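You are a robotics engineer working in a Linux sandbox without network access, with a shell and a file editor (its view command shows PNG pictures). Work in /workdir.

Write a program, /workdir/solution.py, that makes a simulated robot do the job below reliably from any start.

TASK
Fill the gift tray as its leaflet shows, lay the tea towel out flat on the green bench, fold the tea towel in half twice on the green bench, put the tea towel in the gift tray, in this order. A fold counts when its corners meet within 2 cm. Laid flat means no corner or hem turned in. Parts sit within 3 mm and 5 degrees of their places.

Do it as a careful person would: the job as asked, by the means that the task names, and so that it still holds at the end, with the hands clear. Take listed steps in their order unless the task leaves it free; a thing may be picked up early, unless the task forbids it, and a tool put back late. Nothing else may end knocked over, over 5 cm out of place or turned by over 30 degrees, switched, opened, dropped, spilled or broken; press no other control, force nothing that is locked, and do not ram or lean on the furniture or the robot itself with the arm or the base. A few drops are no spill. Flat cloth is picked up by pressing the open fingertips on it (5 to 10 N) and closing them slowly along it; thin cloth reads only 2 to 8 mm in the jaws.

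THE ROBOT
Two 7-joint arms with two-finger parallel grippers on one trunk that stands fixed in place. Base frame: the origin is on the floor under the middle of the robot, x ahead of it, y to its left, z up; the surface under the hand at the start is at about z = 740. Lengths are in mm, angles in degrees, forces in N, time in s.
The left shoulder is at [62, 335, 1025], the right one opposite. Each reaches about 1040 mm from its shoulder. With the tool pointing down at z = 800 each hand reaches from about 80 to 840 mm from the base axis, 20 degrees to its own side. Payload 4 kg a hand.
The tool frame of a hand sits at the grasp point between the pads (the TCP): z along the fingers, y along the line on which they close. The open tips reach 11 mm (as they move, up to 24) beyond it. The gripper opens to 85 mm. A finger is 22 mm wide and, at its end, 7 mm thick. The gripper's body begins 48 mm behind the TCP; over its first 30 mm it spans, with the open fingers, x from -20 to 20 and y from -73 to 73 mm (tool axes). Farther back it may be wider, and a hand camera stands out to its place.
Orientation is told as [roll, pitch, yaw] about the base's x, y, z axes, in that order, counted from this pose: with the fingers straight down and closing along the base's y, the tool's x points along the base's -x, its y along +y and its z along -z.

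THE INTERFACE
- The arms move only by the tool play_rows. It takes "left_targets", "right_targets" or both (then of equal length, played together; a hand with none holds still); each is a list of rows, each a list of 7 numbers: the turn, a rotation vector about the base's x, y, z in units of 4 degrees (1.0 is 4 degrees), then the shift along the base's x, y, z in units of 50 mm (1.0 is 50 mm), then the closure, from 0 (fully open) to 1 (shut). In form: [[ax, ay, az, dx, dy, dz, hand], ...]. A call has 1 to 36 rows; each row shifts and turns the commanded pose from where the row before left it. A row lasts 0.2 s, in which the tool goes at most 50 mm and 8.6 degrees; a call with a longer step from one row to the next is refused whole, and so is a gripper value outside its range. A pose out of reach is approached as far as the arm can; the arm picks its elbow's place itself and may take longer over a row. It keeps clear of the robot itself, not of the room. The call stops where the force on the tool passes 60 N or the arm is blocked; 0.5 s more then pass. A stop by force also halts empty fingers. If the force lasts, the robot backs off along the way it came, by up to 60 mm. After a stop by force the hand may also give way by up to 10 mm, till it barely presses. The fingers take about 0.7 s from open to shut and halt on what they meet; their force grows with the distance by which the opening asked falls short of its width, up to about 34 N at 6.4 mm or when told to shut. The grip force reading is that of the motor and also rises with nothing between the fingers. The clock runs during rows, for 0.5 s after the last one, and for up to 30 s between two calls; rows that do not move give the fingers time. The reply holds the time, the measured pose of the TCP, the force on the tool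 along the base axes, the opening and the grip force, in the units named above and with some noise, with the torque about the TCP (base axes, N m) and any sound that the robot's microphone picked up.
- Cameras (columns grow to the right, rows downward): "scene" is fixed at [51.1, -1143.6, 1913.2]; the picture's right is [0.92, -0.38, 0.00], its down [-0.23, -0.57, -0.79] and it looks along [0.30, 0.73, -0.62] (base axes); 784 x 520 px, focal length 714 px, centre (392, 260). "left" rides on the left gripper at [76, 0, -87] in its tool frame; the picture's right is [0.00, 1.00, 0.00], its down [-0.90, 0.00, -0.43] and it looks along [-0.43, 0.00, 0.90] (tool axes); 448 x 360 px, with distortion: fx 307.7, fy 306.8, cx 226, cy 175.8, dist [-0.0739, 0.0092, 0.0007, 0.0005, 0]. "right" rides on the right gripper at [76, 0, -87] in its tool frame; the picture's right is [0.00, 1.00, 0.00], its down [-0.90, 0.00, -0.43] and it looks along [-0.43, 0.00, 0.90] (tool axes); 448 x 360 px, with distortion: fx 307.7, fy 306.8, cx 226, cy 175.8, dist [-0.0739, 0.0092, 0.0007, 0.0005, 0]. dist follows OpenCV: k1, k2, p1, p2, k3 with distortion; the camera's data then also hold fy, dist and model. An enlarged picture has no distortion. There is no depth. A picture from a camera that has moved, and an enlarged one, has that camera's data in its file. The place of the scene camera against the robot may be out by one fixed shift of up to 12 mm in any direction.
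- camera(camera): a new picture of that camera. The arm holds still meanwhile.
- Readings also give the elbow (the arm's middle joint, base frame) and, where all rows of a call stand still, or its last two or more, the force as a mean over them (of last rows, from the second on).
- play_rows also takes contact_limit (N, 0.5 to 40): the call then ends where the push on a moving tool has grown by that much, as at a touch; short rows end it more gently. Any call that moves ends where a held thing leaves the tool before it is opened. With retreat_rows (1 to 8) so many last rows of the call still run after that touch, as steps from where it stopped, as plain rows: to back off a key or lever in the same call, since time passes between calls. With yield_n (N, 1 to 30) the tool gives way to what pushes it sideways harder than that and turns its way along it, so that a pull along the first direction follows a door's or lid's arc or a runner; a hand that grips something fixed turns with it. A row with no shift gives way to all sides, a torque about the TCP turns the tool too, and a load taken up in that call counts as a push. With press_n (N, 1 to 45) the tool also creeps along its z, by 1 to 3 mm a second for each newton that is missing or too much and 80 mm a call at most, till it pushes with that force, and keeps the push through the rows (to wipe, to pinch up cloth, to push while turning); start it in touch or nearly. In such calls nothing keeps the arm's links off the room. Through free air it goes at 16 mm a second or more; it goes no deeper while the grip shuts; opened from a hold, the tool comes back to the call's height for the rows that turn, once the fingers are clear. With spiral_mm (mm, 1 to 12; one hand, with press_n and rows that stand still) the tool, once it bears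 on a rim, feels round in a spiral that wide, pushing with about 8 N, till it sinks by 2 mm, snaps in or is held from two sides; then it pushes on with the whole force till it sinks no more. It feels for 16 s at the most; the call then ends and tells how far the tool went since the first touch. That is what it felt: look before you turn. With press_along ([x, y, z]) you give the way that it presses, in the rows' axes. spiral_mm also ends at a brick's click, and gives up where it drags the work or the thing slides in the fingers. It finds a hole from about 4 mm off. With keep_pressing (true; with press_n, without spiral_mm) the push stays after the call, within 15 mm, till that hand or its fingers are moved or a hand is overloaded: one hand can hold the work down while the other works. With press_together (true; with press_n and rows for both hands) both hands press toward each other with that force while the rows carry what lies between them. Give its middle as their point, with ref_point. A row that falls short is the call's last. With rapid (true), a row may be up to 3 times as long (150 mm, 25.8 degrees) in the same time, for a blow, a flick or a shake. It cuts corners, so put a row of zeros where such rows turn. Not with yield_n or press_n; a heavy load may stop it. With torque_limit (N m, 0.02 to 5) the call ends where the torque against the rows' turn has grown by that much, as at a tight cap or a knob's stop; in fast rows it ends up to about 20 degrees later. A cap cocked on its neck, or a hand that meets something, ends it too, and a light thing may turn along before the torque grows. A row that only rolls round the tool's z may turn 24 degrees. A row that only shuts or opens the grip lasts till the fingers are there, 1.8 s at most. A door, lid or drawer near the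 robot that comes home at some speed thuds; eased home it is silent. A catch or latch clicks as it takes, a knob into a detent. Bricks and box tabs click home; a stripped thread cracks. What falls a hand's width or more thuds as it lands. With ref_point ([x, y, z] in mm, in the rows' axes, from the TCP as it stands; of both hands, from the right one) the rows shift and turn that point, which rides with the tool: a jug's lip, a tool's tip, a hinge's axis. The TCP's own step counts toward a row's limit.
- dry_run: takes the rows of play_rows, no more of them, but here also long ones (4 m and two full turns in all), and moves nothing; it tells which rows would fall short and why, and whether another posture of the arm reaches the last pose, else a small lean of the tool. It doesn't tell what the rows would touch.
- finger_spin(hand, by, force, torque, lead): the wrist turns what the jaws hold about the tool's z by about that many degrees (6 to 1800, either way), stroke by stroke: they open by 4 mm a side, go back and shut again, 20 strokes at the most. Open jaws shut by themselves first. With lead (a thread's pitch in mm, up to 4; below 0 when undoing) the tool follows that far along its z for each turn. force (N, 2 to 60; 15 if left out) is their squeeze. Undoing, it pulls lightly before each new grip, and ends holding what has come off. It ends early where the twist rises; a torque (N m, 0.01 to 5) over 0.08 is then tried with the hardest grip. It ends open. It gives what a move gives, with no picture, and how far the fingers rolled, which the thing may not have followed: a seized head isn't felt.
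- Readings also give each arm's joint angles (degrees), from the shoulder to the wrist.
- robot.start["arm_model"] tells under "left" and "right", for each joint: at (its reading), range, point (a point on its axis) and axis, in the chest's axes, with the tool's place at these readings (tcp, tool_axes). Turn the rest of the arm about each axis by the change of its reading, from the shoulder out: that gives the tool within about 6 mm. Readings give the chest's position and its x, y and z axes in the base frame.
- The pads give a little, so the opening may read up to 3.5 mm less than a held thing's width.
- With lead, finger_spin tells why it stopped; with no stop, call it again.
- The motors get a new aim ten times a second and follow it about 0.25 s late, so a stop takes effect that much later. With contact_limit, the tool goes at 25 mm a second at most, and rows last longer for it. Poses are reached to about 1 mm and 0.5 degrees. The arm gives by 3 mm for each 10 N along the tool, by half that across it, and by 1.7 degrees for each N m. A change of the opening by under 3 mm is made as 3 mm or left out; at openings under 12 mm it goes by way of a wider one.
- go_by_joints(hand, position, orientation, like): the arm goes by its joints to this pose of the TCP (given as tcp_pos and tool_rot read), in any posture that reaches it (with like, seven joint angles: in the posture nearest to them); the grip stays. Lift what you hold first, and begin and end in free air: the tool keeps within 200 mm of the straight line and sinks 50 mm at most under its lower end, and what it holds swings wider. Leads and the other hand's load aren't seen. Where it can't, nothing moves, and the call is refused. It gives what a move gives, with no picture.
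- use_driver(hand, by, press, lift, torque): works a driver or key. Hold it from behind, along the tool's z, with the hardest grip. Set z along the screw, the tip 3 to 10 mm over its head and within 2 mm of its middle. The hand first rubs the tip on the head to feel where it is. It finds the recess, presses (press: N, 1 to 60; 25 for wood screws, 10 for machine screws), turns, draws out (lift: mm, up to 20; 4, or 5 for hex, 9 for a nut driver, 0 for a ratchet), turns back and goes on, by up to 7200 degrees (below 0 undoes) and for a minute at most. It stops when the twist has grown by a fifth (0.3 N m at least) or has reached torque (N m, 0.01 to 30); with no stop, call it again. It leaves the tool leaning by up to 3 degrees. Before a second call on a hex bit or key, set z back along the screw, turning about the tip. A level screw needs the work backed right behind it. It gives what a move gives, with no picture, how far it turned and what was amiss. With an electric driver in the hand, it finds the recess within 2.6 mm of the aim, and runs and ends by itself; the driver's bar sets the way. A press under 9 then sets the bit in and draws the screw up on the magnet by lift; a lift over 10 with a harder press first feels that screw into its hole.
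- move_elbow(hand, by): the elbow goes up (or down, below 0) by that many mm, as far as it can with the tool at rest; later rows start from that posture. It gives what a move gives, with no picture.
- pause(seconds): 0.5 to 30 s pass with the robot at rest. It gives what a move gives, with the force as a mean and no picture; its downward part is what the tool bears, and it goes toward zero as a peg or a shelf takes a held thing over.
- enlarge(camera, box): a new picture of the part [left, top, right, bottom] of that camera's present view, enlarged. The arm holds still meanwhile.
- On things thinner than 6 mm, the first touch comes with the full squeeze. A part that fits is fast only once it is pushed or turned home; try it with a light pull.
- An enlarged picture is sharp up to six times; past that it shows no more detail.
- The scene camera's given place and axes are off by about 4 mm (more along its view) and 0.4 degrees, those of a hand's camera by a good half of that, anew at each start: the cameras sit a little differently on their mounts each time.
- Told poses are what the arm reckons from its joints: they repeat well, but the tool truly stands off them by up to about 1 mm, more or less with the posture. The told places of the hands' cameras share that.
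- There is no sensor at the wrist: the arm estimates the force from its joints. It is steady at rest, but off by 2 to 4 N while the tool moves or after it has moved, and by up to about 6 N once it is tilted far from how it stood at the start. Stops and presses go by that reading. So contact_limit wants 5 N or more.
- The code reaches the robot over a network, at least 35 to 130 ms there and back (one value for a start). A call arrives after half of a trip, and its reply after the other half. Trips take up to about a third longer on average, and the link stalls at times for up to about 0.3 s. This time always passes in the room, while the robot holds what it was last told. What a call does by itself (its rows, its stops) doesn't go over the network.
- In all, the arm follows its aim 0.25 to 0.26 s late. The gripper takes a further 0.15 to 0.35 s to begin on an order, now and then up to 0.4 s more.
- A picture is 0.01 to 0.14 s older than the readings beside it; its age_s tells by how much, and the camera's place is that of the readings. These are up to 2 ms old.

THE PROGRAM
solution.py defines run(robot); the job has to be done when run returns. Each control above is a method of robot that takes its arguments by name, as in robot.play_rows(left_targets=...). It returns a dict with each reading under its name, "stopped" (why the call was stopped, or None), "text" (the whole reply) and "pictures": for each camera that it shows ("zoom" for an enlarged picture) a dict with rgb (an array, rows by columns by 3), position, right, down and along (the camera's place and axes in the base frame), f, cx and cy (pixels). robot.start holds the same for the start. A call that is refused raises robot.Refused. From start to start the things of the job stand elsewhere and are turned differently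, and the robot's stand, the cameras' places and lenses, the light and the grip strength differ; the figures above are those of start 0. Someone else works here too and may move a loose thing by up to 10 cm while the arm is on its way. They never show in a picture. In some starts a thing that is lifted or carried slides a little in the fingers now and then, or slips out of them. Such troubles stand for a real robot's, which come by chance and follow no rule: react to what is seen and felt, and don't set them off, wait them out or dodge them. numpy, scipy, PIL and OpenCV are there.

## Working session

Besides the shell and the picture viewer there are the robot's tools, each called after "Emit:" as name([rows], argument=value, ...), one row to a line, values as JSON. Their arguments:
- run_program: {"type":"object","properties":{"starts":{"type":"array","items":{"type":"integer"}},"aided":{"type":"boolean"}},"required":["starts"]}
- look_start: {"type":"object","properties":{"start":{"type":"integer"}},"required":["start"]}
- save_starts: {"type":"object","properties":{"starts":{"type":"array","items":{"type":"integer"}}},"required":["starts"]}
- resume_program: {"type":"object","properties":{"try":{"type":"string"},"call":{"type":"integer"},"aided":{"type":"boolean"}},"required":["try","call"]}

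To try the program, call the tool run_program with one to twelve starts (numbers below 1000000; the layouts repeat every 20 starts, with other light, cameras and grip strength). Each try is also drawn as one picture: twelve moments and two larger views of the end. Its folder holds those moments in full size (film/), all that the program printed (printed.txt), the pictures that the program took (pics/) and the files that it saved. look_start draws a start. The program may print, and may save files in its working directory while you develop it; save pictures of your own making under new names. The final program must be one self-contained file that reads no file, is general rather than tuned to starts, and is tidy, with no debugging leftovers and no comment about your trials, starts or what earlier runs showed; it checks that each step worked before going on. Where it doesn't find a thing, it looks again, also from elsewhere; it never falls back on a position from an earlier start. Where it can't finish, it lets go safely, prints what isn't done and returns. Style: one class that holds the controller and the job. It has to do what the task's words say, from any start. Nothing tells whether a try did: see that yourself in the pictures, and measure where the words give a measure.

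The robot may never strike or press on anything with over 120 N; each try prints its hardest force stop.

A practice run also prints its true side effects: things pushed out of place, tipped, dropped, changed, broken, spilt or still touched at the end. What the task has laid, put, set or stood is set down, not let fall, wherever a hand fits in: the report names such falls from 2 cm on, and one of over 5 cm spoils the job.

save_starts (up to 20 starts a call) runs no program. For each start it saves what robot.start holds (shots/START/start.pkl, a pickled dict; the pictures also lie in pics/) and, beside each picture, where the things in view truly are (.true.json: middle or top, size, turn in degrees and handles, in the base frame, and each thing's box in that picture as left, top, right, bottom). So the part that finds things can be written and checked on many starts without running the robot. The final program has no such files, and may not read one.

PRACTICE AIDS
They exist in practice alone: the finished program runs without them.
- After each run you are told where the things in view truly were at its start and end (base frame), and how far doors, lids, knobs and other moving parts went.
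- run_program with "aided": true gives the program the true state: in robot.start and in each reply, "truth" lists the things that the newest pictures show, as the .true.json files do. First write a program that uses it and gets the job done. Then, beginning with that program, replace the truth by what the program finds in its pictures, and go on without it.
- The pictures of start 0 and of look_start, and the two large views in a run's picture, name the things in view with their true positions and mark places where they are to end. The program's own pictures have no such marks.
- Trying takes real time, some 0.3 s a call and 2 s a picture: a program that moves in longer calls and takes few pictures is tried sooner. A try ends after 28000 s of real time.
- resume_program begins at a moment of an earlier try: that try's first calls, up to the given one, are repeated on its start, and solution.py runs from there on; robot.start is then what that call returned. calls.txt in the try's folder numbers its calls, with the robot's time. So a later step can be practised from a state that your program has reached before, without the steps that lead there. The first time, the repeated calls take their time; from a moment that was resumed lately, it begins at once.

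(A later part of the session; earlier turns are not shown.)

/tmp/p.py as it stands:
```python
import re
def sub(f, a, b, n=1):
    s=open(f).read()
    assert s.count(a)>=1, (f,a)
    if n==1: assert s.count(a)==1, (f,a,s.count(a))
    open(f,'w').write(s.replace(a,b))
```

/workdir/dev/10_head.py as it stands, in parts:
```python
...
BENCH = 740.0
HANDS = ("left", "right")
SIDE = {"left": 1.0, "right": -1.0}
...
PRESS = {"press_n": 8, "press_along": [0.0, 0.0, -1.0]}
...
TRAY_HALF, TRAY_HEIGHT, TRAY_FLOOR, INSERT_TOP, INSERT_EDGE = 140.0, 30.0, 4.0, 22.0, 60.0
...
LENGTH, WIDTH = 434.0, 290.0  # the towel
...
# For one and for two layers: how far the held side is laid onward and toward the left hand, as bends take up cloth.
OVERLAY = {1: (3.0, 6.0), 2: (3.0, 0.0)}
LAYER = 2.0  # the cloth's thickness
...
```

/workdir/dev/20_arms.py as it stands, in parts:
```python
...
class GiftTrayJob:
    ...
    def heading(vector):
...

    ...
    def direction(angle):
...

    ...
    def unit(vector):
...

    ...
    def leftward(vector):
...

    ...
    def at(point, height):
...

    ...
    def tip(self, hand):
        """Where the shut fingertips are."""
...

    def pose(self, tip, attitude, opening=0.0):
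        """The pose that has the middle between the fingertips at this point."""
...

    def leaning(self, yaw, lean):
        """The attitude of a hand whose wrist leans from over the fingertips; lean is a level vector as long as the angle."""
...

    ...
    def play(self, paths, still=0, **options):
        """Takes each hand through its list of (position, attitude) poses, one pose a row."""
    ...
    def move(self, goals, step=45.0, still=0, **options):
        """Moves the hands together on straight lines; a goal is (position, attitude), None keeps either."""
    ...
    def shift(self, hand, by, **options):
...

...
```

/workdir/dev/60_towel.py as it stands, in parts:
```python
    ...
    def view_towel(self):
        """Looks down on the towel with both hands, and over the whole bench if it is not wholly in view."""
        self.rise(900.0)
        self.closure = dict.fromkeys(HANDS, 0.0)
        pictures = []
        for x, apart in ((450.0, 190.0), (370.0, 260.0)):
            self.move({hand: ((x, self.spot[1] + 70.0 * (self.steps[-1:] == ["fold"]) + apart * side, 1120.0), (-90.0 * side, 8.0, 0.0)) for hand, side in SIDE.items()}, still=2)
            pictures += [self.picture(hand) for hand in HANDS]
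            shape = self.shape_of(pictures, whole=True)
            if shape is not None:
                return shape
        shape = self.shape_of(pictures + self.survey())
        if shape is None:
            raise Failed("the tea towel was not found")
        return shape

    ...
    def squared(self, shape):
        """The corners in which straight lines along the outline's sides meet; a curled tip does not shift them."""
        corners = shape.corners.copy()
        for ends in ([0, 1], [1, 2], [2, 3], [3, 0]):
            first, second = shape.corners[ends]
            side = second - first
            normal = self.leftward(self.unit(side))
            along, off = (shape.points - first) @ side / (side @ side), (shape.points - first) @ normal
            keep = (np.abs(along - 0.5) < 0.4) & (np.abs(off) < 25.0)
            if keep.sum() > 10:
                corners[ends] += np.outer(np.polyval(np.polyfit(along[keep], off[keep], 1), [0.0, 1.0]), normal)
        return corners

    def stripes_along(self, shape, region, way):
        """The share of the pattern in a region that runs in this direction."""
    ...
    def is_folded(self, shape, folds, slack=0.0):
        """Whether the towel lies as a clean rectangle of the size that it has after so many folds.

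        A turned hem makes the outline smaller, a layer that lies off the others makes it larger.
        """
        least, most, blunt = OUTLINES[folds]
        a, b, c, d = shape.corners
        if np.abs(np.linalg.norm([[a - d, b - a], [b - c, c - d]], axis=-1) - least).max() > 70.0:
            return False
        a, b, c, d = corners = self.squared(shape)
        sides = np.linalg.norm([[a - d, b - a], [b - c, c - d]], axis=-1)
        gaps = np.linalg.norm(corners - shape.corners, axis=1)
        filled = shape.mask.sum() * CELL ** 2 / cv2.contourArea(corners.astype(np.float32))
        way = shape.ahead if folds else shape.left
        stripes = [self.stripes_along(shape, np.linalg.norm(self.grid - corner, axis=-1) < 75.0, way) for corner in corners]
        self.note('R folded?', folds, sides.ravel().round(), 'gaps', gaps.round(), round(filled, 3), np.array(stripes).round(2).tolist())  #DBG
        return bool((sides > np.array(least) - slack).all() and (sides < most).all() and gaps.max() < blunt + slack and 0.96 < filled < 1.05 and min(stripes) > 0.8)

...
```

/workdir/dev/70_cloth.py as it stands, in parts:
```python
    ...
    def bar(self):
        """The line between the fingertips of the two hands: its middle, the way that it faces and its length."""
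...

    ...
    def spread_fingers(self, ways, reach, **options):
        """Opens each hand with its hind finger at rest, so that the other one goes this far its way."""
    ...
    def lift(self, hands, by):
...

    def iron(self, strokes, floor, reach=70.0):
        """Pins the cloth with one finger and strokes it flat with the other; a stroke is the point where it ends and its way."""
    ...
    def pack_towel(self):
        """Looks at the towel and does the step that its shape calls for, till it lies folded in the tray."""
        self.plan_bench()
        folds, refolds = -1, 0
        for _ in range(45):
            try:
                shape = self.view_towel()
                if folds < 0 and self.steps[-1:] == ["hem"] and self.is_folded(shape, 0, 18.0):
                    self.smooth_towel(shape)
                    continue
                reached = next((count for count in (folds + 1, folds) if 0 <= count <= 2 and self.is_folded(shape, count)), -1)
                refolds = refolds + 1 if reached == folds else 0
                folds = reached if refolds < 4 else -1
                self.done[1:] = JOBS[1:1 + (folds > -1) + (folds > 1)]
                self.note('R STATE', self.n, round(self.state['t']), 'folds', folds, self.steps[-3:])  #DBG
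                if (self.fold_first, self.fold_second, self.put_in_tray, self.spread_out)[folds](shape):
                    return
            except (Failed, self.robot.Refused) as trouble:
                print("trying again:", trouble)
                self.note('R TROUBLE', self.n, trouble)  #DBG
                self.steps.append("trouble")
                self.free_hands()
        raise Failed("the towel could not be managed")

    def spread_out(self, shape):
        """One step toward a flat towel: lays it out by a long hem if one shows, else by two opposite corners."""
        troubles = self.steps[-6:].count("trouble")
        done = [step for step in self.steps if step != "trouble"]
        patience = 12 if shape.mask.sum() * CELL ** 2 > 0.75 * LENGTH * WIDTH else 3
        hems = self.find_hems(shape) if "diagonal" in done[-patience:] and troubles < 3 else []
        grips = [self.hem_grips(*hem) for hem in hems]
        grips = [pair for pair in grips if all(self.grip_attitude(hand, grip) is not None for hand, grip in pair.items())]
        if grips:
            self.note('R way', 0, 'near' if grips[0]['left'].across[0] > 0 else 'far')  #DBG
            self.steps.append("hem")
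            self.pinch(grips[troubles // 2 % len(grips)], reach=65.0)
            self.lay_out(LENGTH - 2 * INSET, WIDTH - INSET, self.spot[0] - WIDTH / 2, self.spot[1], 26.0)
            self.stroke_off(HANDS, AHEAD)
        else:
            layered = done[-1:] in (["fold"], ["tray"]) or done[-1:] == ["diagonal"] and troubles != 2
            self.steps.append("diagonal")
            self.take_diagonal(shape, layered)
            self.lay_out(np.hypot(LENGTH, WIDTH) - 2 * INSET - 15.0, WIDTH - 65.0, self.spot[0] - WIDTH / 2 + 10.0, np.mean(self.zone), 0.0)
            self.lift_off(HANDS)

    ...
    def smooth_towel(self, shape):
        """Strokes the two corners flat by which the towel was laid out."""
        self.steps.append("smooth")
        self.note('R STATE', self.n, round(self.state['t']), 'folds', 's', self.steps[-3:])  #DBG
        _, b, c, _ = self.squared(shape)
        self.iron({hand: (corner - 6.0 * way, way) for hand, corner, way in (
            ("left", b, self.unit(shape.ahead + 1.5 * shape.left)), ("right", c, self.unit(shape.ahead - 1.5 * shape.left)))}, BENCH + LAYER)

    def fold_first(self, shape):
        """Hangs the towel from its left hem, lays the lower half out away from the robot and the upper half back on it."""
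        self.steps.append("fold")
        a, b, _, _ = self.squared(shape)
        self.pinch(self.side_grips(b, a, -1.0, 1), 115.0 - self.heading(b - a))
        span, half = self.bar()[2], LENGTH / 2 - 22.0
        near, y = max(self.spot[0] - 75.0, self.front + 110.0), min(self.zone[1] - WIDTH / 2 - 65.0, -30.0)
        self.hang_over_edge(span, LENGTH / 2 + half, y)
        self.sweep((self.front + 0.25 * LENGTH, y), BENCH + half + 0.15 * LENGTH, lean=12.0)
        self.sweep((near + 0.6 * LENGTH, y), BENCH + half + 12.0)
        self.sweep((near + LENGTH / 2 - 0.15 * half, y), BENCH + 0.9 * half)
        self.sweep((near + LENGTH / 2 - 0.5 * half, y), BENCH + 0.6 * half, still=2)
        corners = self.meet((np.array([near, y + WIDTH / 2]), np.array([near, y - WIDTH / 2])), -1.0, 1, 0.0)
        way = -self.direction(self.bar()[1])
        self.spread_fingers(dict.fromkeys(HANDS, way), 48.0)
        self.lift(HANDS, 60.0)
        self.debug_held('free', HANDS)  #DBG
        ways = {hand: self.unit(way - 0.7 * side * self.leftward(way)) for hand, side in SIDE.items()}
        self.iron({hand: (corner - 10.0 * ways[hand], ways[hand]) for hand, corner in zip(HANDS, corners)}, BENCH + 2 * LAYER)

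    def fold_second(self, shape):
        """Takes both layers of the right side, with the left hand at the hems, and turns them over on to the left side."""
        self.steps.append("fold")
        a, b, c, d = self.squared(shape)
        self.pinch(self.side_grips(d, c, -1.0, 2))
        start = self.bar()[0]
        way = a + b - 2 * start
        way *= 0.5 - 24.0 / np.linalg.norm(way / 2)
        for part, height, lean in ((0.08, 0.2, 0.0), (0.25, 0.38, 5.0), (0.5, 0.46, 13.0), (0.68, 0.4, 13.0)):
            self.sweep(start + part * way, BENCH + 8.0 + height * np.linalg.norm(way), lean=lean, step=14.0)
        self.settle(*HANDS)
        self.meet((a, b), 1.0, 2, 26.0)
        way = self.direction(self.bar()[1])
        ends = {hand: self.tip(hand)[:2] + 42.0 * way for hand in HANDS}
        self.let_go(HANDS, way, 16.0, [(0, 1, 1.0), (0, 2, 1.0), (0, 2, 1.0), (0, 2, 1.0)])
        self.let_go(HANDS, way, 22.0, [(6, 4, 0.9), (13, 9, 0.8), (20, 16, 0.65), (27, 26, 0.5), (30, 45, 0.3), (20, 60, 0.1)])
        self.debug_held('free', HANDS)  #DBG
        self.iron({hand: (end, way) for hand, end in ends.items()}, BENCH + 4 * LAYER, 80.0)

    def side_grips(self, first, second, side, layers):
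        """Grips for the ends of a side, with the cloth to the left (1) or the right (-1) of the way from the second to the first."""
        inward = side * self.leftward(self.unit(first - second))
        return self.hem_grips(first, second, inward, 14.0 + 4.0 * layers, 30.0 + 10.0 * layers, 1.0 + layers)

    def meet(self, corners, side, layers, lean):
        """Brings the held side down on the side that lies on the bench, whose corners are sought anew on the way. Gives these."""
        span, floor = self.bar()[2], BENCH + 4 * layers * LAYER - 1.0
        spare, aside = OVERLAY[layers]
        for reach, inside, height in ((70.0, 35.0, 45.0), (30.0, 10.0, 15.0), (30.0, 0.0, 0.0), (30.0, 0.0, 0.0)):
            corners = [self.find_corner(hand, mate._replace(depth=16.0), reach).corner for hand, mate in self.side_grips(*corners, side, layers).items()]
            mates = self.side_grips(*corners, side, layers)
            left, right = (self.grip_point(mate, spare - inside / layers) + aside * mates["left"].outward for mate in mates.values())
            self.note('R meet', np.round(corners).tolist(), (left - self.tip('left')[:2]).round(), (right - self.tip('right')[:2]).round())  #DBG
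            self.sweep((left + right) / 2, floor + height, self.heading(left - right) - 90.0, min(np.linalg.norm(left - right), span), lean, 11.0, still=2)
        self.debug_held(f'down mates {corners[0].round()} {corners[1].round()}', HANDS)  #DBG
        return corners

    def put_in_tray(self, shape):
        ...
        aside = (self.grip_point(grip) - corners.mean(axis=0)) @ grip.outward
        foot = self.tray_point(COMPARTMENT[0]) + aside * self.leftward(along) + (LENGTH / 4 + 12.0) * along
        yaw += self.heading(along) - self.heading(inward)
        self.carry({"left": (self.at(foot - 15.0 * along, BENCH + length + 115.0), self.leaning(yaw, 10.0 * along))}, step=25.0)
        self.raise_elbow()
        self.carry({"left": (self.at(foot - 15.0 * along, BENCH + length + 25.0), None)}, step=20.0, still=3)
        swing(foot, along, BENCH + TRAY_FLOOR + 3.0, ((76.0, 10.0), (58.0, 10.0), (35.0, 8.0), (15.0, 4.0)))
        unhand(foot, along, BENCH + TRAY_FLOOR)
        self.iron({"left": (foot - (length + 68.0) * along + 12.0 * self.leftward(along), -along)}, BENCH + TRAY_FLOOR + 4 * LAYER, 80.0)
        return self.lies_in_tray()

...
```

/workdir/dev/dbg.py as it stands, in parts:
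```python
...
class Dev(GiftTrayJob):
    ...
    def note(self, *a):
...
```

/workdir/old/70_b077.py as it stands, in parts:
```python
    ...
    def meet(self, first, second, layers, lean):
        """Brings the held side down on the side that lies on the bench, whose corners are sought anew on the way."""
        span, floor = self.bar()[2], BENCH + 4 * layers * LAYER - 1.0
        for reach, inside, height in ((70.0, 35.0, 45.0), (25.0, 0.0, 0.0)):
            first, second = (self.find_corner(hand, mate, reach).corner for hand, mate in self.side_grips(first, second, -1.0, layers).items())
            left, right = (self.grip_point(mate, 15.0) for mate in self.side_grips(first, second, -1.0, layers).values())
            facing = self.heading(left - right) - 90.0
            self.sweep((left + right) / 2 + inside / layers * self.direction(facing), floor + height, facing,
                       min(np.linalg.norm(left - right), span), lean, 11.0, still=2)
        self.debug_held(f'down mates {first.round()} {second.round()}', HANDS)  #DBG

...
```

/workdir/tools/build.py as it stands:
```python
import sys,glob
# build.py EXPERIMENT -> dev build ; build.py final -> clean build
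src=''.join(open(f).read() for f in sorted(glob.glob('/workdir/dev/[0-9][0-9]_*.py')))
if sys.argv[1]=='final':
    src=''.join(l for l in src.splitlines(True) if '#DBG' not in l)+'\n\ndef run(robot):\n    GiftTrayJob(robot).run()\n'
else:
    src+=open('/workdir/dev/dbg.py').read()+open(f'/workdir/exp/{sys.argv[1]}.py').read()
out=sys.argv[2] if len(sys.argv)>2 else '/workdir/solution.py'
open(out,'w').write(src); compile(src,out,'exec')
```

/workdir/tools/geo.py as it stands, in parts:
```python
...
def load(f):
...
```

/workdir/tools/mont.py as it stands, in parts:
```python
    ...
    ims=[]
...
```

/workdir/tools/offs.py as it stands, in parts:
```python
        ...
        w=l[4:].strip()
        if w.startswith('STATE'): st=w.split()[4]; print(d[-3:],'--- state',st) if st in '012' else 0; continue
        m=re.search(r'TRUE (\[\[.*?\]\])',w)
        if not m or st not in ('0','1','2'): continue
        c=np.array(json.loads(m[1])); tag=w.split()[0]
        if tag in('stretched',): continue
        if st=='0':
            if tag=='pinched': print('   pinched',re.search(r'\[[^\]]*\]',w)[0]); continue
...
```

```bash
cd /workdir && for d in runs/087_start{136,137,138,139,140,141,147,149,151} runs/088_start7; do echo $d; grep -h -B1 'R folded? [12]' $d/log.txt | grep -v '^--' | grep -E 'R view|folded' | cut -c1-190 | awk '!s[$0]++' | head -6; done; ls runs/087_start139 | grep jpg | tr '\n' ' '
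```

```text
runs/087_start136
# R folded? 1 [304. 210. 293. 213.] gaps [9. 1. 2. 2.] 1.014 [0.93, 0.99, 0.99, 0.98]
# R folded? 2 [155. 213. 148. 216.] gaps [7. 1. 3. 3.] 1.019 [0.84, 0.76, 0.95, 0.99]
runs/087_start137
# R folded? 1 [294. 214. 299. 210.] gaps [2. 2. 2. 5.] 1.017 [0.99, 0.99, 1.0, 0.96]
# R view TRUE [[317,-209,741],[348,81,741],[348,76,746],[329,-205,743]] open 0.51 top 754 d [292,282,13,7,287,287]
# R folded? 1 [295. 213. 297. 211.] gaps [2. 3. 2. 6.] 1.016 [0.99, 0.95, 1.0, 0.96]
# R folded? 2 [146. 213. 149. 219.] gaps [2. 0. 4. 3.] 1.022 [0.94, 0.97, 0.99, 0.99]
runs/087_start138
# R folded? 1 [296. 210. 296. 209.] gaps [1. 2. 2. 4.] 1.016 [0.99, 1.0, 1.0, 0.97]
# R folded? 2 [162. 213. 146. 214.] gaps [ 7.  2.  5. 11.] 1.014 [0.88, 0.95, 0.98, 0.8]
runs/087_start139
# R folded? 1 [302. 211. 294. 210.] gaps [5. 3. 2. 8.] 1.012 [0.99, 0.98, 0.99, 0.97]
# R view TRUE [[341,-191,741],[364,95,741],[353,83,746],[352,-175,743]] open 0.49 top 764 d [287,258,20,17,274,270]
# R folded? 1 [290. 211. 295. 212.] gaps [7. 3. 6. 5.] 1.012 [1.0, 0.99, 0.99, 0.94]
# R folded? 2 [157. 216. 147. 218.] gaps [8. 3. 1. 3.] 1.019 [0.98, 0.98, 0.98, 1.0]
runs/087_start140
# R folded? 1 [309. 213. 298. 209.] gaps [18.  2.  3.  4.] 1.011 [0.98, 0.99, 0.97, 0.99]
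runs/087_start141
# R folded? 1 [299. 217. 296. 206.] gaps [6. 4. 1. 8.] 1.014 [1.0, 0.99, 1.0, 0.97]
# R folded? 2 [161. 221. 127. 214.] gaps [9. 2. 6. 6.] 1.014 [0.98, 0.79, 0.78, 1.0]
runs/087_start147
# R folded? 1 [294. 215. 297. 211.] gaps [4. 3. 3. 3.] 1.015 [0.95, 0.97, 0.99, 0.98]
# R view TRUE [[313,-214,741],[339,75,745],[352,68,750],[331,-215,753]] open 0.51 top 759 d [290,284,22,16,285,290]
# R folded? 1 [294. 215. 297. 212.] gaps [4. 2. 3. 3.] 1.015 [0.97, 0.98, 0.98, 0.98]
# R folded? 2 [153. 217. 150. 223.] gaps [6. 6. 8. 3.] 1.012 [0.94, 0.97, 0.98, 0.98]
runs/087_start149
# R view TRUE [[295,-248,741],[297,43,741],[315,38,746],[326,-237,743]] open 0.51 top 760 d [291,275,33,19,287,282]
# R folded? 1 [292. 217. 297. 209.] gaps [7. 2. 2. 3.] 1.014 [0.95, 0.98, 0.98, 0.88]
# R folded? 2 [145. 218. 139. 216.] gaps [18. 11.  4.  3.] 1.008 [0.97, 0.98, 0.99, 1.0]
runs/087_start151
# R folded? 1 [296. 214. 296. 210.] gaps [2. 1. 1. 3.] 1.015 [0.99, 1.0, 1.0, 0.99]
# R folded? 2 [147. 213. 139. 216.] gaps [7. 7. 2. 1.] 1.018 [0.98, 0.99, 0.99, 0.99]
runs/088_start7
# R view TRUE [[388,-205,744],[353,82,742],[345,80,741],[363,-214,755]] open 0.51 top 759 d [289,295,29,8,288,296]
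# R folded? 1 [301. 217. 298. 204.] gaps [6. 3. 4. 5.] 1.011 [0.99, 0.99, 0.99, 0.84]
# R view TRUE [[366,80,753],[344,78,744],[338,76,741],[340,73,747]] open 0.27 top 763 d [24,7,28,7,31,7]
# R folded? 2 [152. 214. 152. 220.] gaps [5. 7. 1. 4.] 1.014 [0.98, 0.97, 0.99, 1.0]
002_ring.jpg 003_ring.jpg 004_ring.jpg 005_ring.jpg 006_ring.jpg 007_ring.jpg 008_ring.jpg 009_ring.jpg 010_ring.jpg 011_ring.jpg 012_ring.jpg 013_ring.jpg 014_ring.jpg 015_ring.jpg 016_ring.jpg 017_ring.jpg 018_ring.jpg 019_ring.jpg 020_ring.jpg 021_ring.jpg 022_ring.jpg 023_ring.jpg 024_ring.jpg 025_ring.jpg 026_ring.jpg 027_ring.jpg 028_ring.jpg 029_ring.jpg 030_ring.jpg 031_ring.jpg 032_ring.jpg 033_ring.jpg 034_shape.jpg 035_corner.jpg 036_shape.jpg 037_corner.jpg 038_shape.jpg 039_corner.jpg 040_shape.jpg 041_corner.jpg 042_shape.jpg 043_corner.jpg 044_corner.jpg 045_pinched.jpg 046_pinched.jpg 047_shape.jpg 048_ironed.jpg 049_ironed.jpg 050_shape.jpg 051_corner.jpg 052_corner.jpg 053_pinched.jpg 054_pinched.jpg 055_corner.jpg 056_corner.jpg 057_corner.jpg 058_corner.jpg 059_down.jpg 060_down.jpg 061_free.jpg 062_free.jpg 063_ironed.jpg 064_ironed.jpg 065_shape.jpg 066_half.jpg 067_half.jpg 068_corner.jpg 069_corner.jpg 070_pinched.jpg 071_pinched.jpg 072_shape.jpg 073_corner.jpg 074_corner.jpg 075_pinched.jpg 076_pinched.jpg 077_corner.jpg 078_corner.jpg 079_down.jpg 080_down.jpg 081_free.jpg 082_free.jpg 083_ironed.jpg 084_ironed.jpg 085_shape.jpg 086_quarter.jpg 087_corner.jpg 088_pinched.jpg 089_corner.jpg 090_packet.jpg 091_down.jpg 092_free.jpg 093_shape.jpg 
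```

```bash
cd /workdir && python3 tools/mont.py view/a.png 4 440 runs/087_start139/0{59,60,61,62,63,64,66,67}_*.jpg runs/087_start147/0{59,60,61,62,63,64,66,67}_*.jpg; python3 tools/mont.py view/b.png 4 440 runs/087_start*/*quarter.jpg; ls runs/087_start*/*quarter.jpg
```

```text
runs/087_start136/121_quarter.jpg
runs/087_start137/091_quarter.jpg
runs/087_start138/087_quarter.jpg
runs/087_start139/086_quarter.jpg
runs/087_start141/075_quarter.jpg
runs/087_start147/086_quarter.jpg
runs/087_start149/088_quarter.jpg
runs/087_start151/089_quarter.jpg
```

View /workdir/view/a.png

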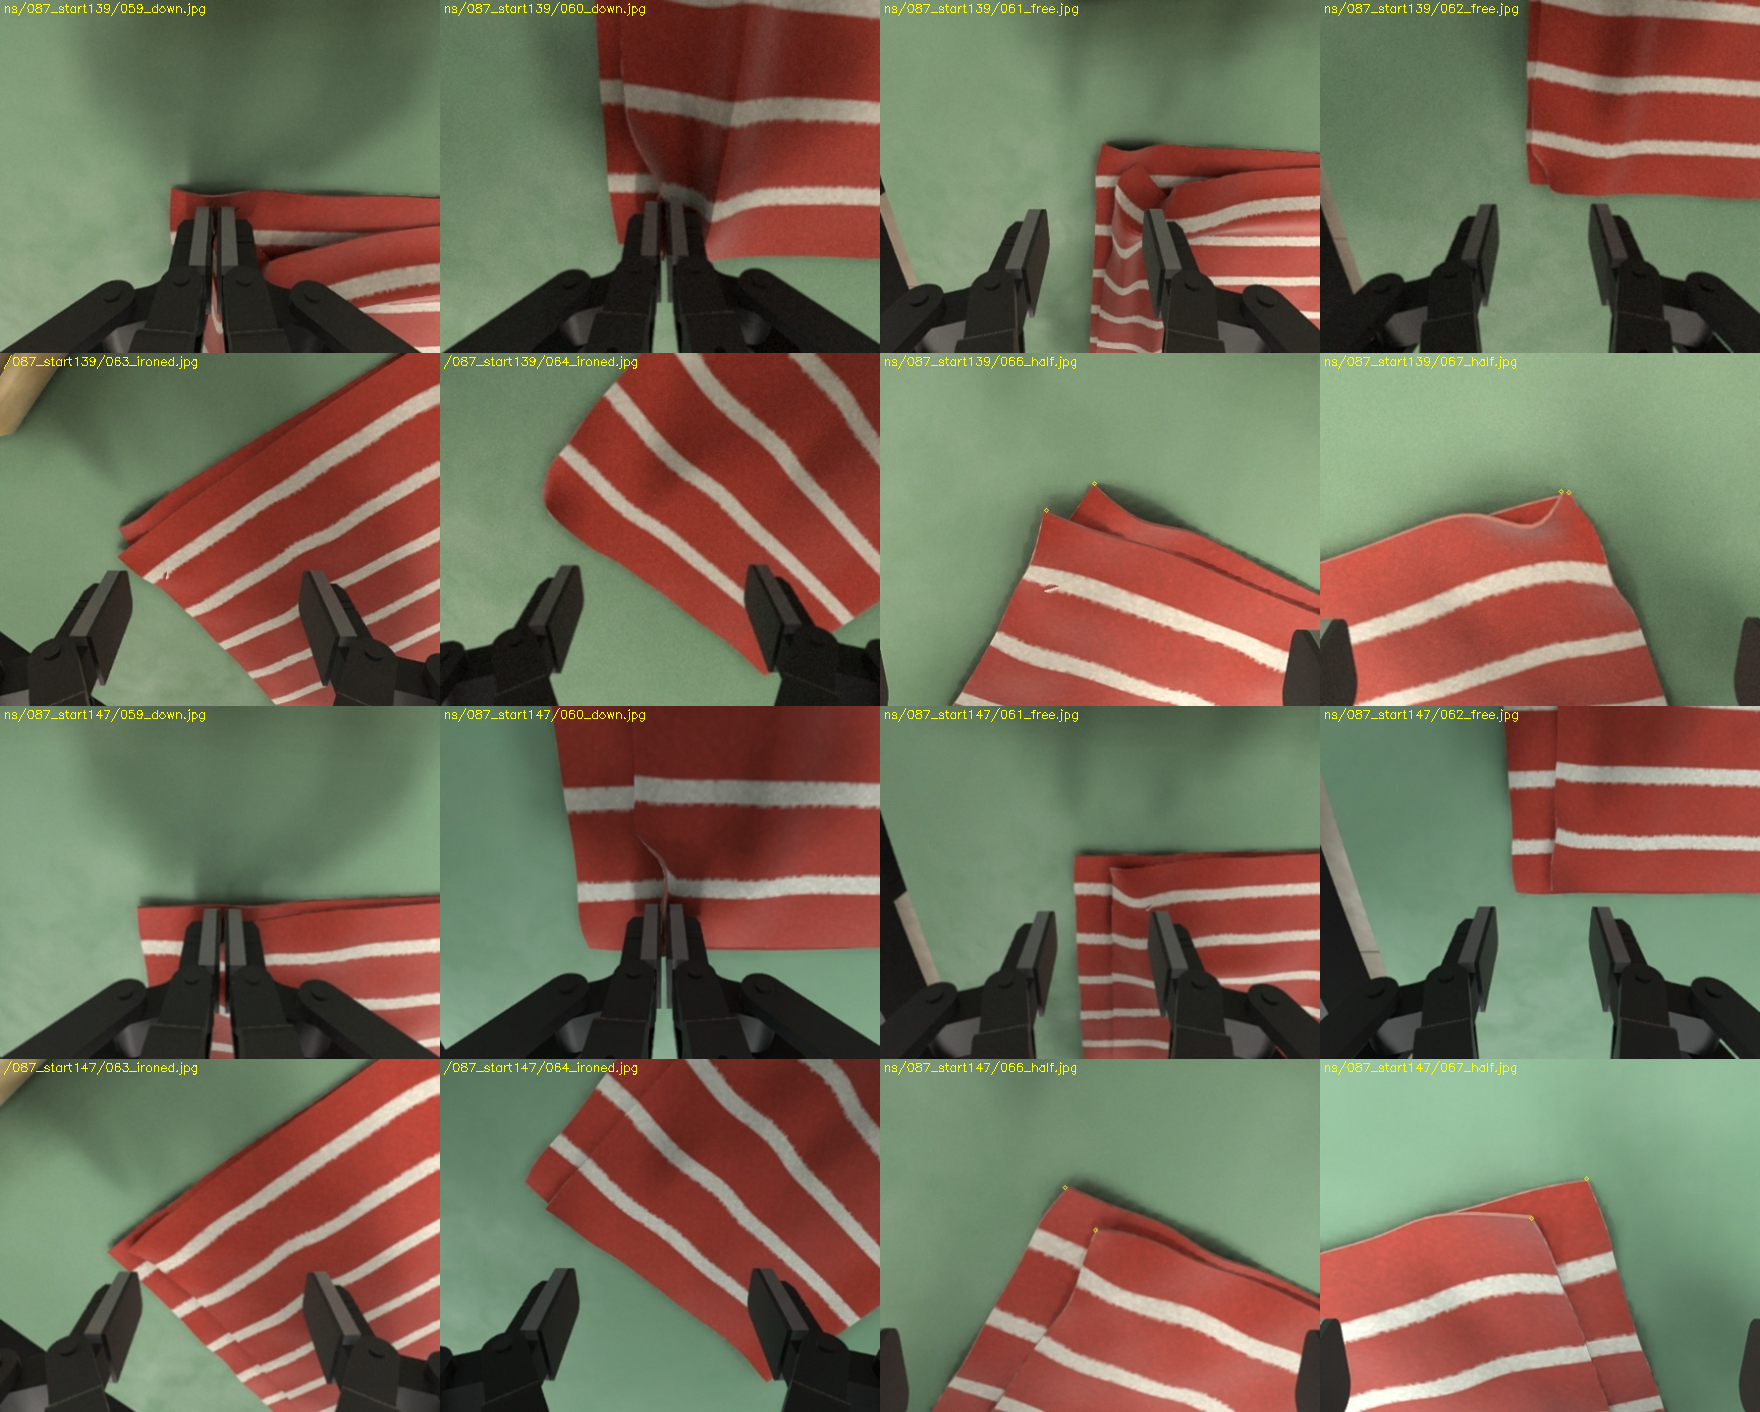

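View /workdir/view/b.png

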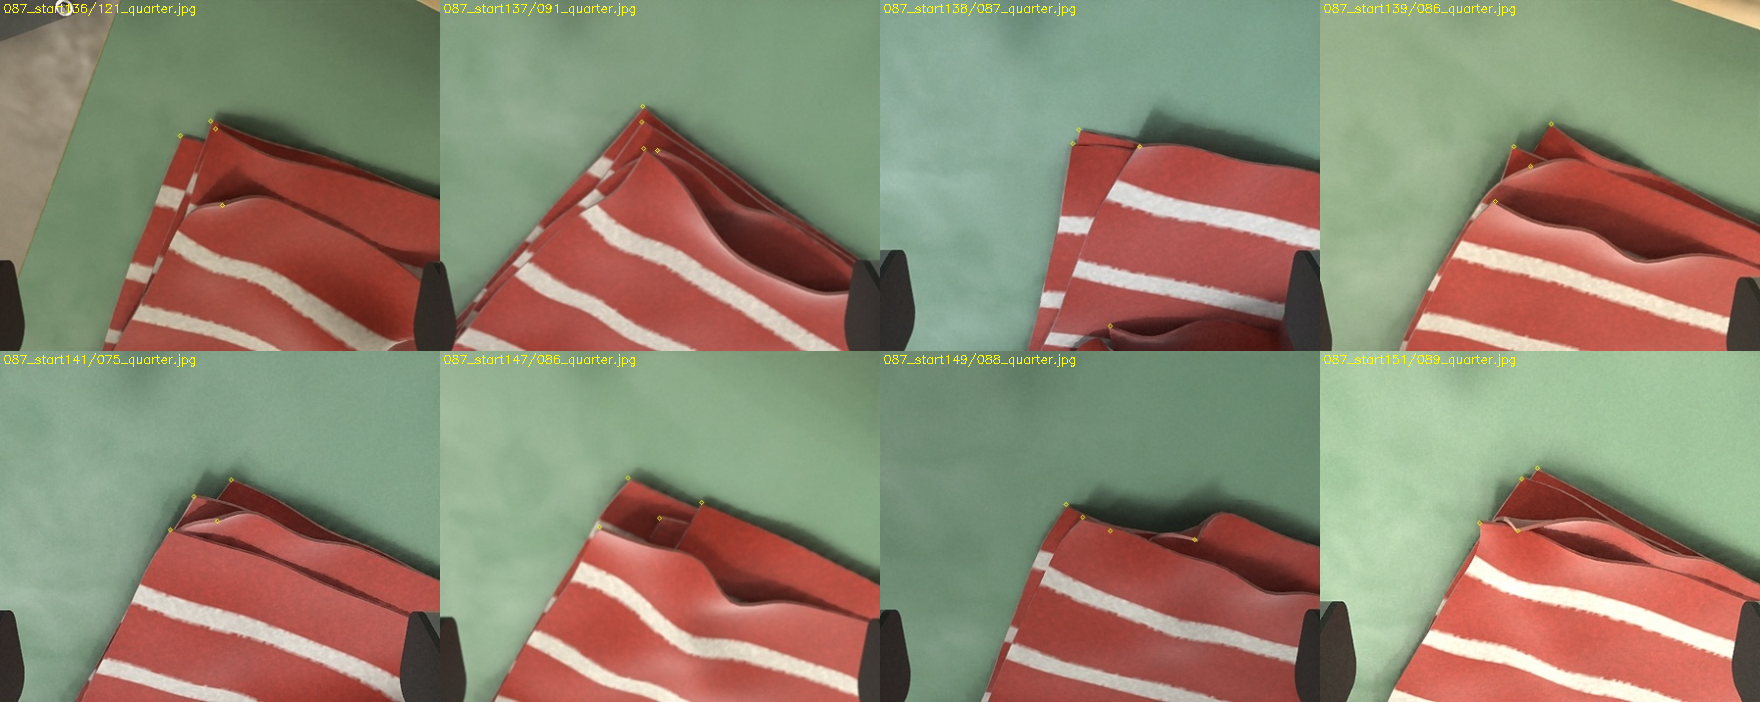

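```bash
cd /workdir && grep -l keep_pressing exp/*.py old/*.py 2>/dev/null; ls exp | tr '\n' ' '; ls runs | tr '\n' ' ' | cut -c1-3000; grep -l keep_pressing runs/*/log.txt 2>/dev/null | tr '\n' ' '; cat exp/m10.py; python3 - <<'E'
import json,glob,pickle
p=pickle.load(open(sorted(glob.glob('runs/087_start147/*_half.pkl'))[0],'rb'))
print(p[1]['tea towel'])
E
```

```text
exp/f3.py
all.py c1.py c2.py c3.py c4.py c5.py c6.py c7.py close.py d1.py d2.py d3.py d4.py d5.py d6.py d7.py d8.py d9.py e1.py e2.py e3.py f1.py f2.py f3.py f4.py f5.py f6.py f7.py f8.py f9.py fill.py g1.py g2.py g3.py m1.py m10.py m2.py m3.py m4.py m5.py m6.py m7.py m8.py m9.py none.py p1.py prim.py survey.py t1.py t2.py t3.py t_common.py towel.py 002_start19 003_start19 004_start19 004_start6 005_start21 005_start22 005_start23 005_start27 005_start29 005_start30 005_start32 005_start35 006_start19 006_start9 007_start19 007_start21 007_start22 007_start9 008_start0 008_start1 008_start13 008_start18 008_start22 008_start3 008_start4 008_start5 008_start7 008_start9 009_start7 010_start7 011_start7 012_start7 013_start7 014_start7 015_start7 016_start7 017_start7 018_start7 019_start7 020_start7 021_start7 022_start7 023_start7 024_start7 025_start7 026_start7 027_start7 028_start7 029_start7 030_start7 031_start7 032_start7 033_start7 034_start7 035_start7 036_start7 037_start7 038_start7 039_start7 040_start7 041_start7 042_start7 043_start7 044_start7 045_start7 046_start7 047_start7 048_start7 049_start7 050_start7 051_start7 052_start7 053_start7 054_start0 054_start1 054_start12 054_start2 054_start3 054_start9 055_start7 056_start7 057_start7 058_start7 059_start7 060_start100 060_start101 060_start102 060_start103 060_start104 060_start105 060_start106 060_start107 060_start108 060_start109 060_start110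 060_start111 061_start7 062_start112 062_start113 062_start114 062_start115 062_start116 062_start117 062_start118 062_start119 062_start120 062_start121 062_start122 062_start123 063_start7 064_start7 065_start7 066_start7 067_start7 068_start7 069_start7 070_start7 071_start7 072_start7 073_start7 074_start7 075_start7 076_start7 077_start124 077_start125 077_start126 077_start127 077_start128 077_start129 077_start130 077_start131 077_start132 077_start133 077_start134 077_start135 078_start7 079_start7 080_start7 081_start7 082_start7 083_start7 084_start7 085_start7 086_start7 087_start136 087_start137 087_start138 087_start139 087_start140 087_start141 087_start142 087_start143 087_start147 087_start149 087_start151 087_start153 088_start7 
runs/033_start7/log.txt def experiment(j):
    j.quick('7'); j.steps+=['diagonal','hem']; j.plan_bench=lambda: None
    real=j.view_towel
    class Stop(Exception): pass
    def view():
        if time.time()-j.t0>900: raise Stop()
        return real()
    j.view_towel=view
    try: j.pack_towel()
    except Stop: pass
    j.note('R END',j.true_line())
{'name': 'tea towel', 'centre': [437.0, -81.0, 743.0], 'corners': [[523.0, -239.0, 741.0], [554.0, 59.0, 742.0], [339.0, 75.0, 745.0], [313.0, -214.0, 741.0]], 'top_z': 759.0, 'own_corners': [[313.0, -214.0, 741.0], [339.0, 75.0, 745.0], [352.0, 68.0, 750.0], [331.0, -215.0, 753.0]], 'lies_open': 0.51}
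```

```bash
cd /workdir && cat exp/f3.py; grep -v '^\[' runs/033_start7/log.txt | cut -c1-220 | head -60; grep -n keep_pressing runs/033_start7/log.txt | cut -c1-300 | head
```

```text
def experiment(j):
    j.resume()
    c=j.corners(); A,B,C,D=c[:,:2]
    f=j.unit(B+C-A-D); e=np.array([-f[1],f[0]]); m=(A+B+C+D)/4; y=j.heading(e)
    j.touch({'left':(m+190*e,y+180),'right':(m+24*e,y)},85,9)
    w=85
    for w2 in (72,58,44,32,22,14,0):
        j.close(HANDS,[(w+w2)/2,w2,w2,w2],9,keep_pressing=True); w=w2
        j.zoom('right',box=(124,100,324,300)); c2=np.array(j.truth['tea towel']['own_corners'])
        j.note('R',w2,(c2-c)[:,:2]@f,[j.opening(h) for h in HANDS],j.position('right')[2],j.state['right_wrist_force'])
    j.by(HANDS,(0,0,15),step=8,still=2)
    j.zoom('right',box=(124,100,324,300)); c2=np.array(j.truth['tea towel']['own_corners'])
    j.note('R up',(c2-c)[:,:2]@f,[j.opening(h) for h in HANDS])
# saved 001_z
# R 72 [ 8. -5. -6.  7.] [72.5, 73.2] 757.6 [-1.9, 1.9, 9.6]
# saved 002_z
# R 58 [ 16. -12. -13.  15.] [57.1, 56.4] 762.3 [-0.8, -0.1, 7.9]
# saved 003_z
# R 44 [ 22. -19. -19.  22.] [42.0, 43.6] 764.5 [-0.6, -1.7, 8.8]
# saved 004_z
# R 32 [ 27. -21. -26.  28.] [31.2, 32.4] 765.8 [-2.5, -0.4, 9.5]
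# saved 005_z
# R 22 [ 28. -25. -32.  30.] [21.1, 20.8] 766.5 [0.4, 0.7, 9.1]
# saved 006_z
# R 14 [ 32. -27. -35.  35.] [14.4, 15.6] 766.7 [0.3, 0.2, 7.8]
# saved 007_z
# R 0 [ 32.  -29.1 -37.   36.9] [7.6, 6.8] 766.8 [-2.4, 0.6, 8.7]
# saved 008_z
# R up [ 22.7 -35.  -43.   32.8] [5.2, 4.8]
# real time 124
5:[6 t414] {'press_n': 9, 'keep_pressing': True} L p[439.2 19.2 757.3] a[-91 0 0] F[2.0 -1.1 9.1] o72.5 g2.7 j3=19 j7=-109 ey=94 R p[435.9 -144.6 757.6] a[89 0 0] F[-1.9 1.9 9.6] o73.2 g3.9 j3=-4 j7=-123 ey=-225 
8:[8 t416] {'press_n': 9, 'keep_pressing': True} L p[439.8 18.7 761.3] a[-91 0 0] F[3.0 -2.3 8.1] o57.1 g2.6 j3=19 j7=-109 ey=95 R p[436.9 -144.5 762.3] a[89 0 0] F[-0.8 -0.1 7.9] o56.4 g3.2 j3=-4 j7=-122 ey=-228 
11:[10 t418] {'press_n': 9, 'keep_pressing': True} L p[439.6 18.4 763.7] a[-91 0 0] F[1.5 -0.4 9.0] o42.0 g2.5 j3=19 j7=-109 ey=96 R p[436.3 -144.8 764.5] a[89 0 0] F[-0.6 -1.7 8.8] o43.6 g2.9 j3=-4 j7=-123 ey=-227 
14:[12 t420] {'press_n': 9, 'keep_pressing': True} L p[439.4 18.7 765.1] a[-91 0 0] F[0.8 -0.2 9.3] o31.2 g2.8 j3=20 j7=-109 ey=96 R p[436.5 -145.1 765.8] a[89 0 0] F[-2.5 -0.4 9.5] o32.4 g0.3 j3=-4 j7=-122 ey=-228 
17:[14 t422] {'press_n': 9, 'keep_pressing': True} L p[439.9 18.6 765.9] a[-91 0 0] F[0.0 -1.2 10.0] o21.1 g2.1 j3=20 j7=-109 ey=97 R p[436.8 -144.9 766.5] a[89 0 0] F[0.4 0.7 9.1] o20.8 g0.1 j3=-4 j7=-122 ey=-228 
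20:[16 t424] {'press_n': 9, 'keep_pressing': True} L p[439.7 18.8 766.2] a[-91 0 0] F[0.7 -2.0 8.1] o14.4 g3.2 j3=20 j7=-109 ey=97 R p[436.7 -144.7 766.7] a[89 0 0] F[0.3 0.2 7.8] o15.6 g7.0 j3=-4 j7=-122 ey=-227 
23:[18 t426] {'press_n': 9, 'keep_pressing': True} L p[439.4 18.8 766.4] a[-91 0 0] F[1.5 -2.2 8.7] o7.6 g22.4 j3=20 j7=-109 ey=96 R p[436.6 -144.4 766.8] a[89 0 0] F[-2.4 0.6 8.7] o6.8 g8.4 j3=-4 j7=-122 ey=-228 
```

```bash
cd /workdir && cp dev/70_cloth.py old/70_b088.py && cp dev/60_towel.py old/60_b088.py && cp dev/10_head.py old/10_b088.py && python3 - <<'E'
exec(open('/tmp/p.py').read())
f='dev/70_cloth.py'
sub(f,'''        self.iron({"left": (foot - (length + 68.0) * along + 12.0 * self.leftward(along), -along)}, BENCH + TRAY_FLOOR + 4 * LAYER, 80.0)
''','')
sub(f,'''                if folds < 0 and self.steps[-1:] == ["hem"] and self.is_folded(shape, 0, 18.0):
                    self.smooth_towel(shape)
                    continue
''','''                if self.last_step() in ("hem", "fold") and self.is_folded(shape, folds + 1, 18.0):
                    self.note('R STATE', self.n, round(self.state['t']), 'folds', 's%d' % (folds + 1), self.steps[-3:])  #DBG
                    (self.smooth_towel, self.press_first, self.press_second)[folds + 1](shape)
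                    continue
''')
sub(f,'''        self.note('R STATE', self.n, round(self.state['t']), 'folds', 's', self.steps[-3:])  #DBG
''','')
sub(f,'''    def spread_out(self, shape):''','''    def last_step(self):
        return next((step for step in reversed(self.steps) if step != "trouble"), None)

    def spread_out(self, shape):''')
sub(f,'''layered = done[-1:] in (["fold"], ["tray"]) or done[-1:] == ["diagonal"] and troubles != 2''','''layered = self.last_step() in ("fold", "press", "tray") or self.last_step() == "diagonal" and troubles != 2''')
sub(f,'''span, half = self.bar()[2], LENGTH / 2 - 22.0''','''span, half = self.bar()[2], LENGTH / 2 - 15.0''')
sub(f,'''        corners = self.meet((np.array([near, y + WIDTH / 2]), np.array([near, y - WIDTH / 2])), -1.0, 1, 0.0)
        way = -self.direction(self.bar()[1])
        self.spread_fingers(dict.fromkeys(HANDS, way), 48.0)
        self.lift(HANDS, 60.0)
        self.debug_held('free', HANDS)  #DBG
        ways = {hand: self.unit(way - 0.7 * side * self.leftward(way)) for hand, side in SIDE.items()}
        self.iron({hand: (corner - 10.0 * ways[hand], ways[hand]) for hand, corner in zip(HANDS, corners)}, BENCH + 2 * LAYER)
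''','''        self.meet((np.array([near, y + WIDTH / 2]), np.array([near, y - WIDTH / 2])), -1.0, 1, 0.0)
        self.spread_fingers(dict.fromkeys(HANDS, -self.direction(self.bar()[1])), 42.0)
        self.lift(HANDS, 60.0)
        self.debug_held('free', HANDS)  #DBG

    def press_first(self, shape):
        """Presses the first fold flat and smooths both layers along the right and the left side."""
        self.steps.append("press")
        a, b, c, d = self.squared(shape)
        for crease, corner, inward in ((c, d, shape.left), (b, a, -shape.left)):
            self.press_fold(crease + 20.0 * inward, corner + 20.0 * inward, self.heading(shape.ahead), 122.0, 2)

    def press_second(self, shape):
        """Presses the second fold flat and smooths all layers along the far and the near side."""
        self.steps.append("press")
        a, b, c, d = self.squared(shape)
        for crease, corner, inward in ((c, b, -shape.ahead), (d, a, shape.ahead)):
            self.press_fold(crease + 24.0 * inward, corner + 24.0 * inward, self.heading(shape.ahead), 62.0, 4)

    def press_fold(self, crease, corner, facing, gap, layers):
        """Pins a fold with the right hand while the left one strokes the layers from there to a corner.

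        Each layer is then taut from the fold on, which brings their ends together.
        """
        way, floor = self.unit(corner - crease), BENCH + layers * LAYER
        pin = crease + 6.0 * way
        attitudes = {"left": self.leaning(facing - 90.0, 20.0 * way), "right": self.leaning(facing + 90.0, np.array([0.0, -18.0 * max(way[1], 0.0)]))}
        self.closure = dict.fromkeys(HANDS, 1.0)
        for apart, height, step in ((gap + 45.0, 60.0, 45.0), (gap, 35.0, 30.0), (gap, 8.0, 14.0)):
            self.move({hand: self.pose(self.at(point, floor + height), attitudes[hand]) for hand, point in (("left", pin + apart * way), ("right", pin))}, step=step)
        self.play({"right": []}, still=6, **{**PRESS, "press_n": 18}, keep_pressing=True)
        self.debug_held('pinned', HANDS)  #DBG
        self.play({"left": []}, still=3, **{**PRESS, "press_n": 6})
        self.shift("left", self.at(corner + 4.0 * way - self.tip("left")[:2], 0.0), step=10.0, **{**PRESS, "press_n": 6})
        self.debug_held('stroked', HANDS)  #DBG
        self.lift(HANDS, 60.0)
        self.debug_held('lifted', [])  #DBG
''')
sub(f,'''        ends = {hand: self.tip(hand)[:2] + 42.0 * way for hand in HANDS}
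''','')
sub(f,'''        self.iron({hand: (end, way) for hand, end in ends.items()}, BENCH + 4 * LAYER, 80.0)
''','')
sub(f,'''14.0 + 4.0 * layers, 30.0 + 10.0 * layers, 1.0 + layers)''','''14.0 + 4.0 * layers, 16.0 + 17.0 * layers, 1.0 + layers)''')
sub(f,'''        """Brings the held side down on the side that lies on the bench, whose corners are sought anew on the way. Gives these."""''','''        """Brings the held side down on the side that lies on the bench, whose corners are sought anew on the way."""''')
sub(f,'''((70.0, 35.0, 45.0), (30.0, 10.0, 15.0), (30.0, 0.0, 0.0), (30.0, 0.0, 0.0))''','''((70.0, 25.0, 35.0), (30.0, 0.0, 0.0))''')
sub(f,'''  #DBG
        return corners
''','''  #DBG
''')
sub('dev/10_head.py','OVERLAY = {1: (3.0, 6.0), 2: (3.0, 0.0)}','OVERLAY = {1: (8.0, 3.0), 2: (3.0, 0.0)}')
f='dev/60_towel.py'
sub(f,'''70.0 * (self.steps[-1:] == ["fold"])''','''70.0 * (self.last_step() in ("fold", "press"))''')
sub(f,'''        return bool((sides > np.array(least) - slack).all() and (sides < most).all() and gaps.max() < blunt + slack and 0.96 < filled < 1.05 and min(stripes) > 0.8)''',
'''        fits = (sides > np.array(least) - slack).all() and (sides < np.array(most) + slack).all()
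        return bool(fits and gaps.max() < blunt + slack and 0.96 < filled < 1.05 and min(stripes) > 0.8 - 0.01 * slack)''')
E
cat > exp/m11.py <<'E'
def experiment(j):
    j.quick('7'); j.steps+=['diagonal','hem','smooth']; j.plan_bench=lambda: None
    class Stop(Exception): pass
    real=j.view_towel
    def view():
        if time.time()-j.t0>850 or j.steps.count('press')==2 or j.steps.count('diagonal')>1 or j.steps.count('hem')>1:
            real(); raise Stop()
        return real()
    j.view_towel=view
    sweep=j.sweep
    def skewed(middle,height,facing=None,span=None,lean=0.0,step=20.0,**o):
        if step==11.0 and j.steps.count('fold')==1: facing-=4.0
        return sweep(middle,height,facing,span,lean,step,**o)
    j.sweep=skewed
    try: j.pack_towel()
    except Stop: pass
    j.note('R END',j.true_line())
E
grep -h 'R STATE' runs/088_start7/log.txt; sed -i "s/st in '012'/st[-1] in '012'/; s/st not in ('0','1','2')/st not in ('0','1','2','s1','s2')/; s/if st=='0':/if st in ('0','s1'):/" tools/offs.py; python3 tools/build.py m11 && python3 tools/check.py | grep -v 'unused local'
```

```text
# R STATE 4 378 folds s ['diagonal', 'hem', 'smooth']
# R STATE 16 393 folds 0 ['diagonal', 'hem', 'smooth']
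# R STATE 66 460 folds 1 ['hem', 'smooth', 'fold']
# R STATE 113 515 folds 2 ['smooth', 'fold', 'fold']
undefined attrs {'shots', '__dict__'}
unused methods {'run'}
unused attrs {'variant'}
unused globals {'json', 'closeup'}
```

```bash
cd /workdir && sed -i "s/j.steps+=\['diagonal','hem','smooth'\]/j.steps+=['diagonal','hem']/" exp/m11.py && python3 tools/build.py m11
```

```text
(no output)
```

Emit:
resume_program(try="015_start7", call=294, aided=true)

```text
start 7: the program ran to its end; ended at 540 s after 140 calls; force stops 0; side effects: none; picture: runs/089_start7/film.png
truly, at the start (base frame, mm): gift tray middle [419.0, 304.0, 755.0], turned -96.0 degrees; candle tin middle [538.0, 96.0, 761.0], turned -69.0 degrees; match jar middle [608.0, 135.0, 769.0], turned -74.0 degrees; beeswax votive middle [452.0, 69.0, 765.0], turned 117.0 degrees; tin lid middle [286.0, 15.0, 746.0], turned -87.0 degrees; jar cork middle [370.0, 39.0, 751.0], turned 32.0 degrees; tea towel middle [380.0, -123.0, 761.0], its own corners [[476.0, -21.0, 751.0], [485.0, -76.0, 746.0], [312.0, -248.0, 741.0], [407.0, -42.0, 762.0]], 21% lying open; green bench top [588.0, -244.0, 740.0], turned -90.0 degrees; gift tray top [422.0, 342.0, 744.0], turned -96.0 degrees; gift tray leaflet middle [761.0, 136.0, 873.0], turned -94.0 degrees
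truly, at the end (base frame, mm): gift tray middle [419.0, 304.0, 755.0], turned -96.0 degrees; candle tin middle [491.0, 201.0, 769.0], turned -69.0 degrees; match jar middle [406.0, 209.0, 777.0], turned -75.0 degrees; beeswax votive middle [325.0, 217.0, 773.0], turned 117.0 degrees; tin lid middle [491.0, 201.0, 787.0], turned -87.0 degrees; jar cork middle [406.0, 209.0, 808.0], turned 31.0 degrees; tea towel middle [478.0, 89.0, 745.0], its own corners [[390.0, 164.0, 766.0], [396.0, 165.0, 759.0], [382.0, 166.0, 741.0], [387.0, 162.0, 767.0]], 26% lying open; green bench top [588.0, -244.0, 740.0], turned -90.0 degrees; gift tray top [423.0, 342.0, 744.0], turned -96.0 degrees; gift tray leaflet middle [761.0, 136.0, 873.0], turned -94.0 degrees
```

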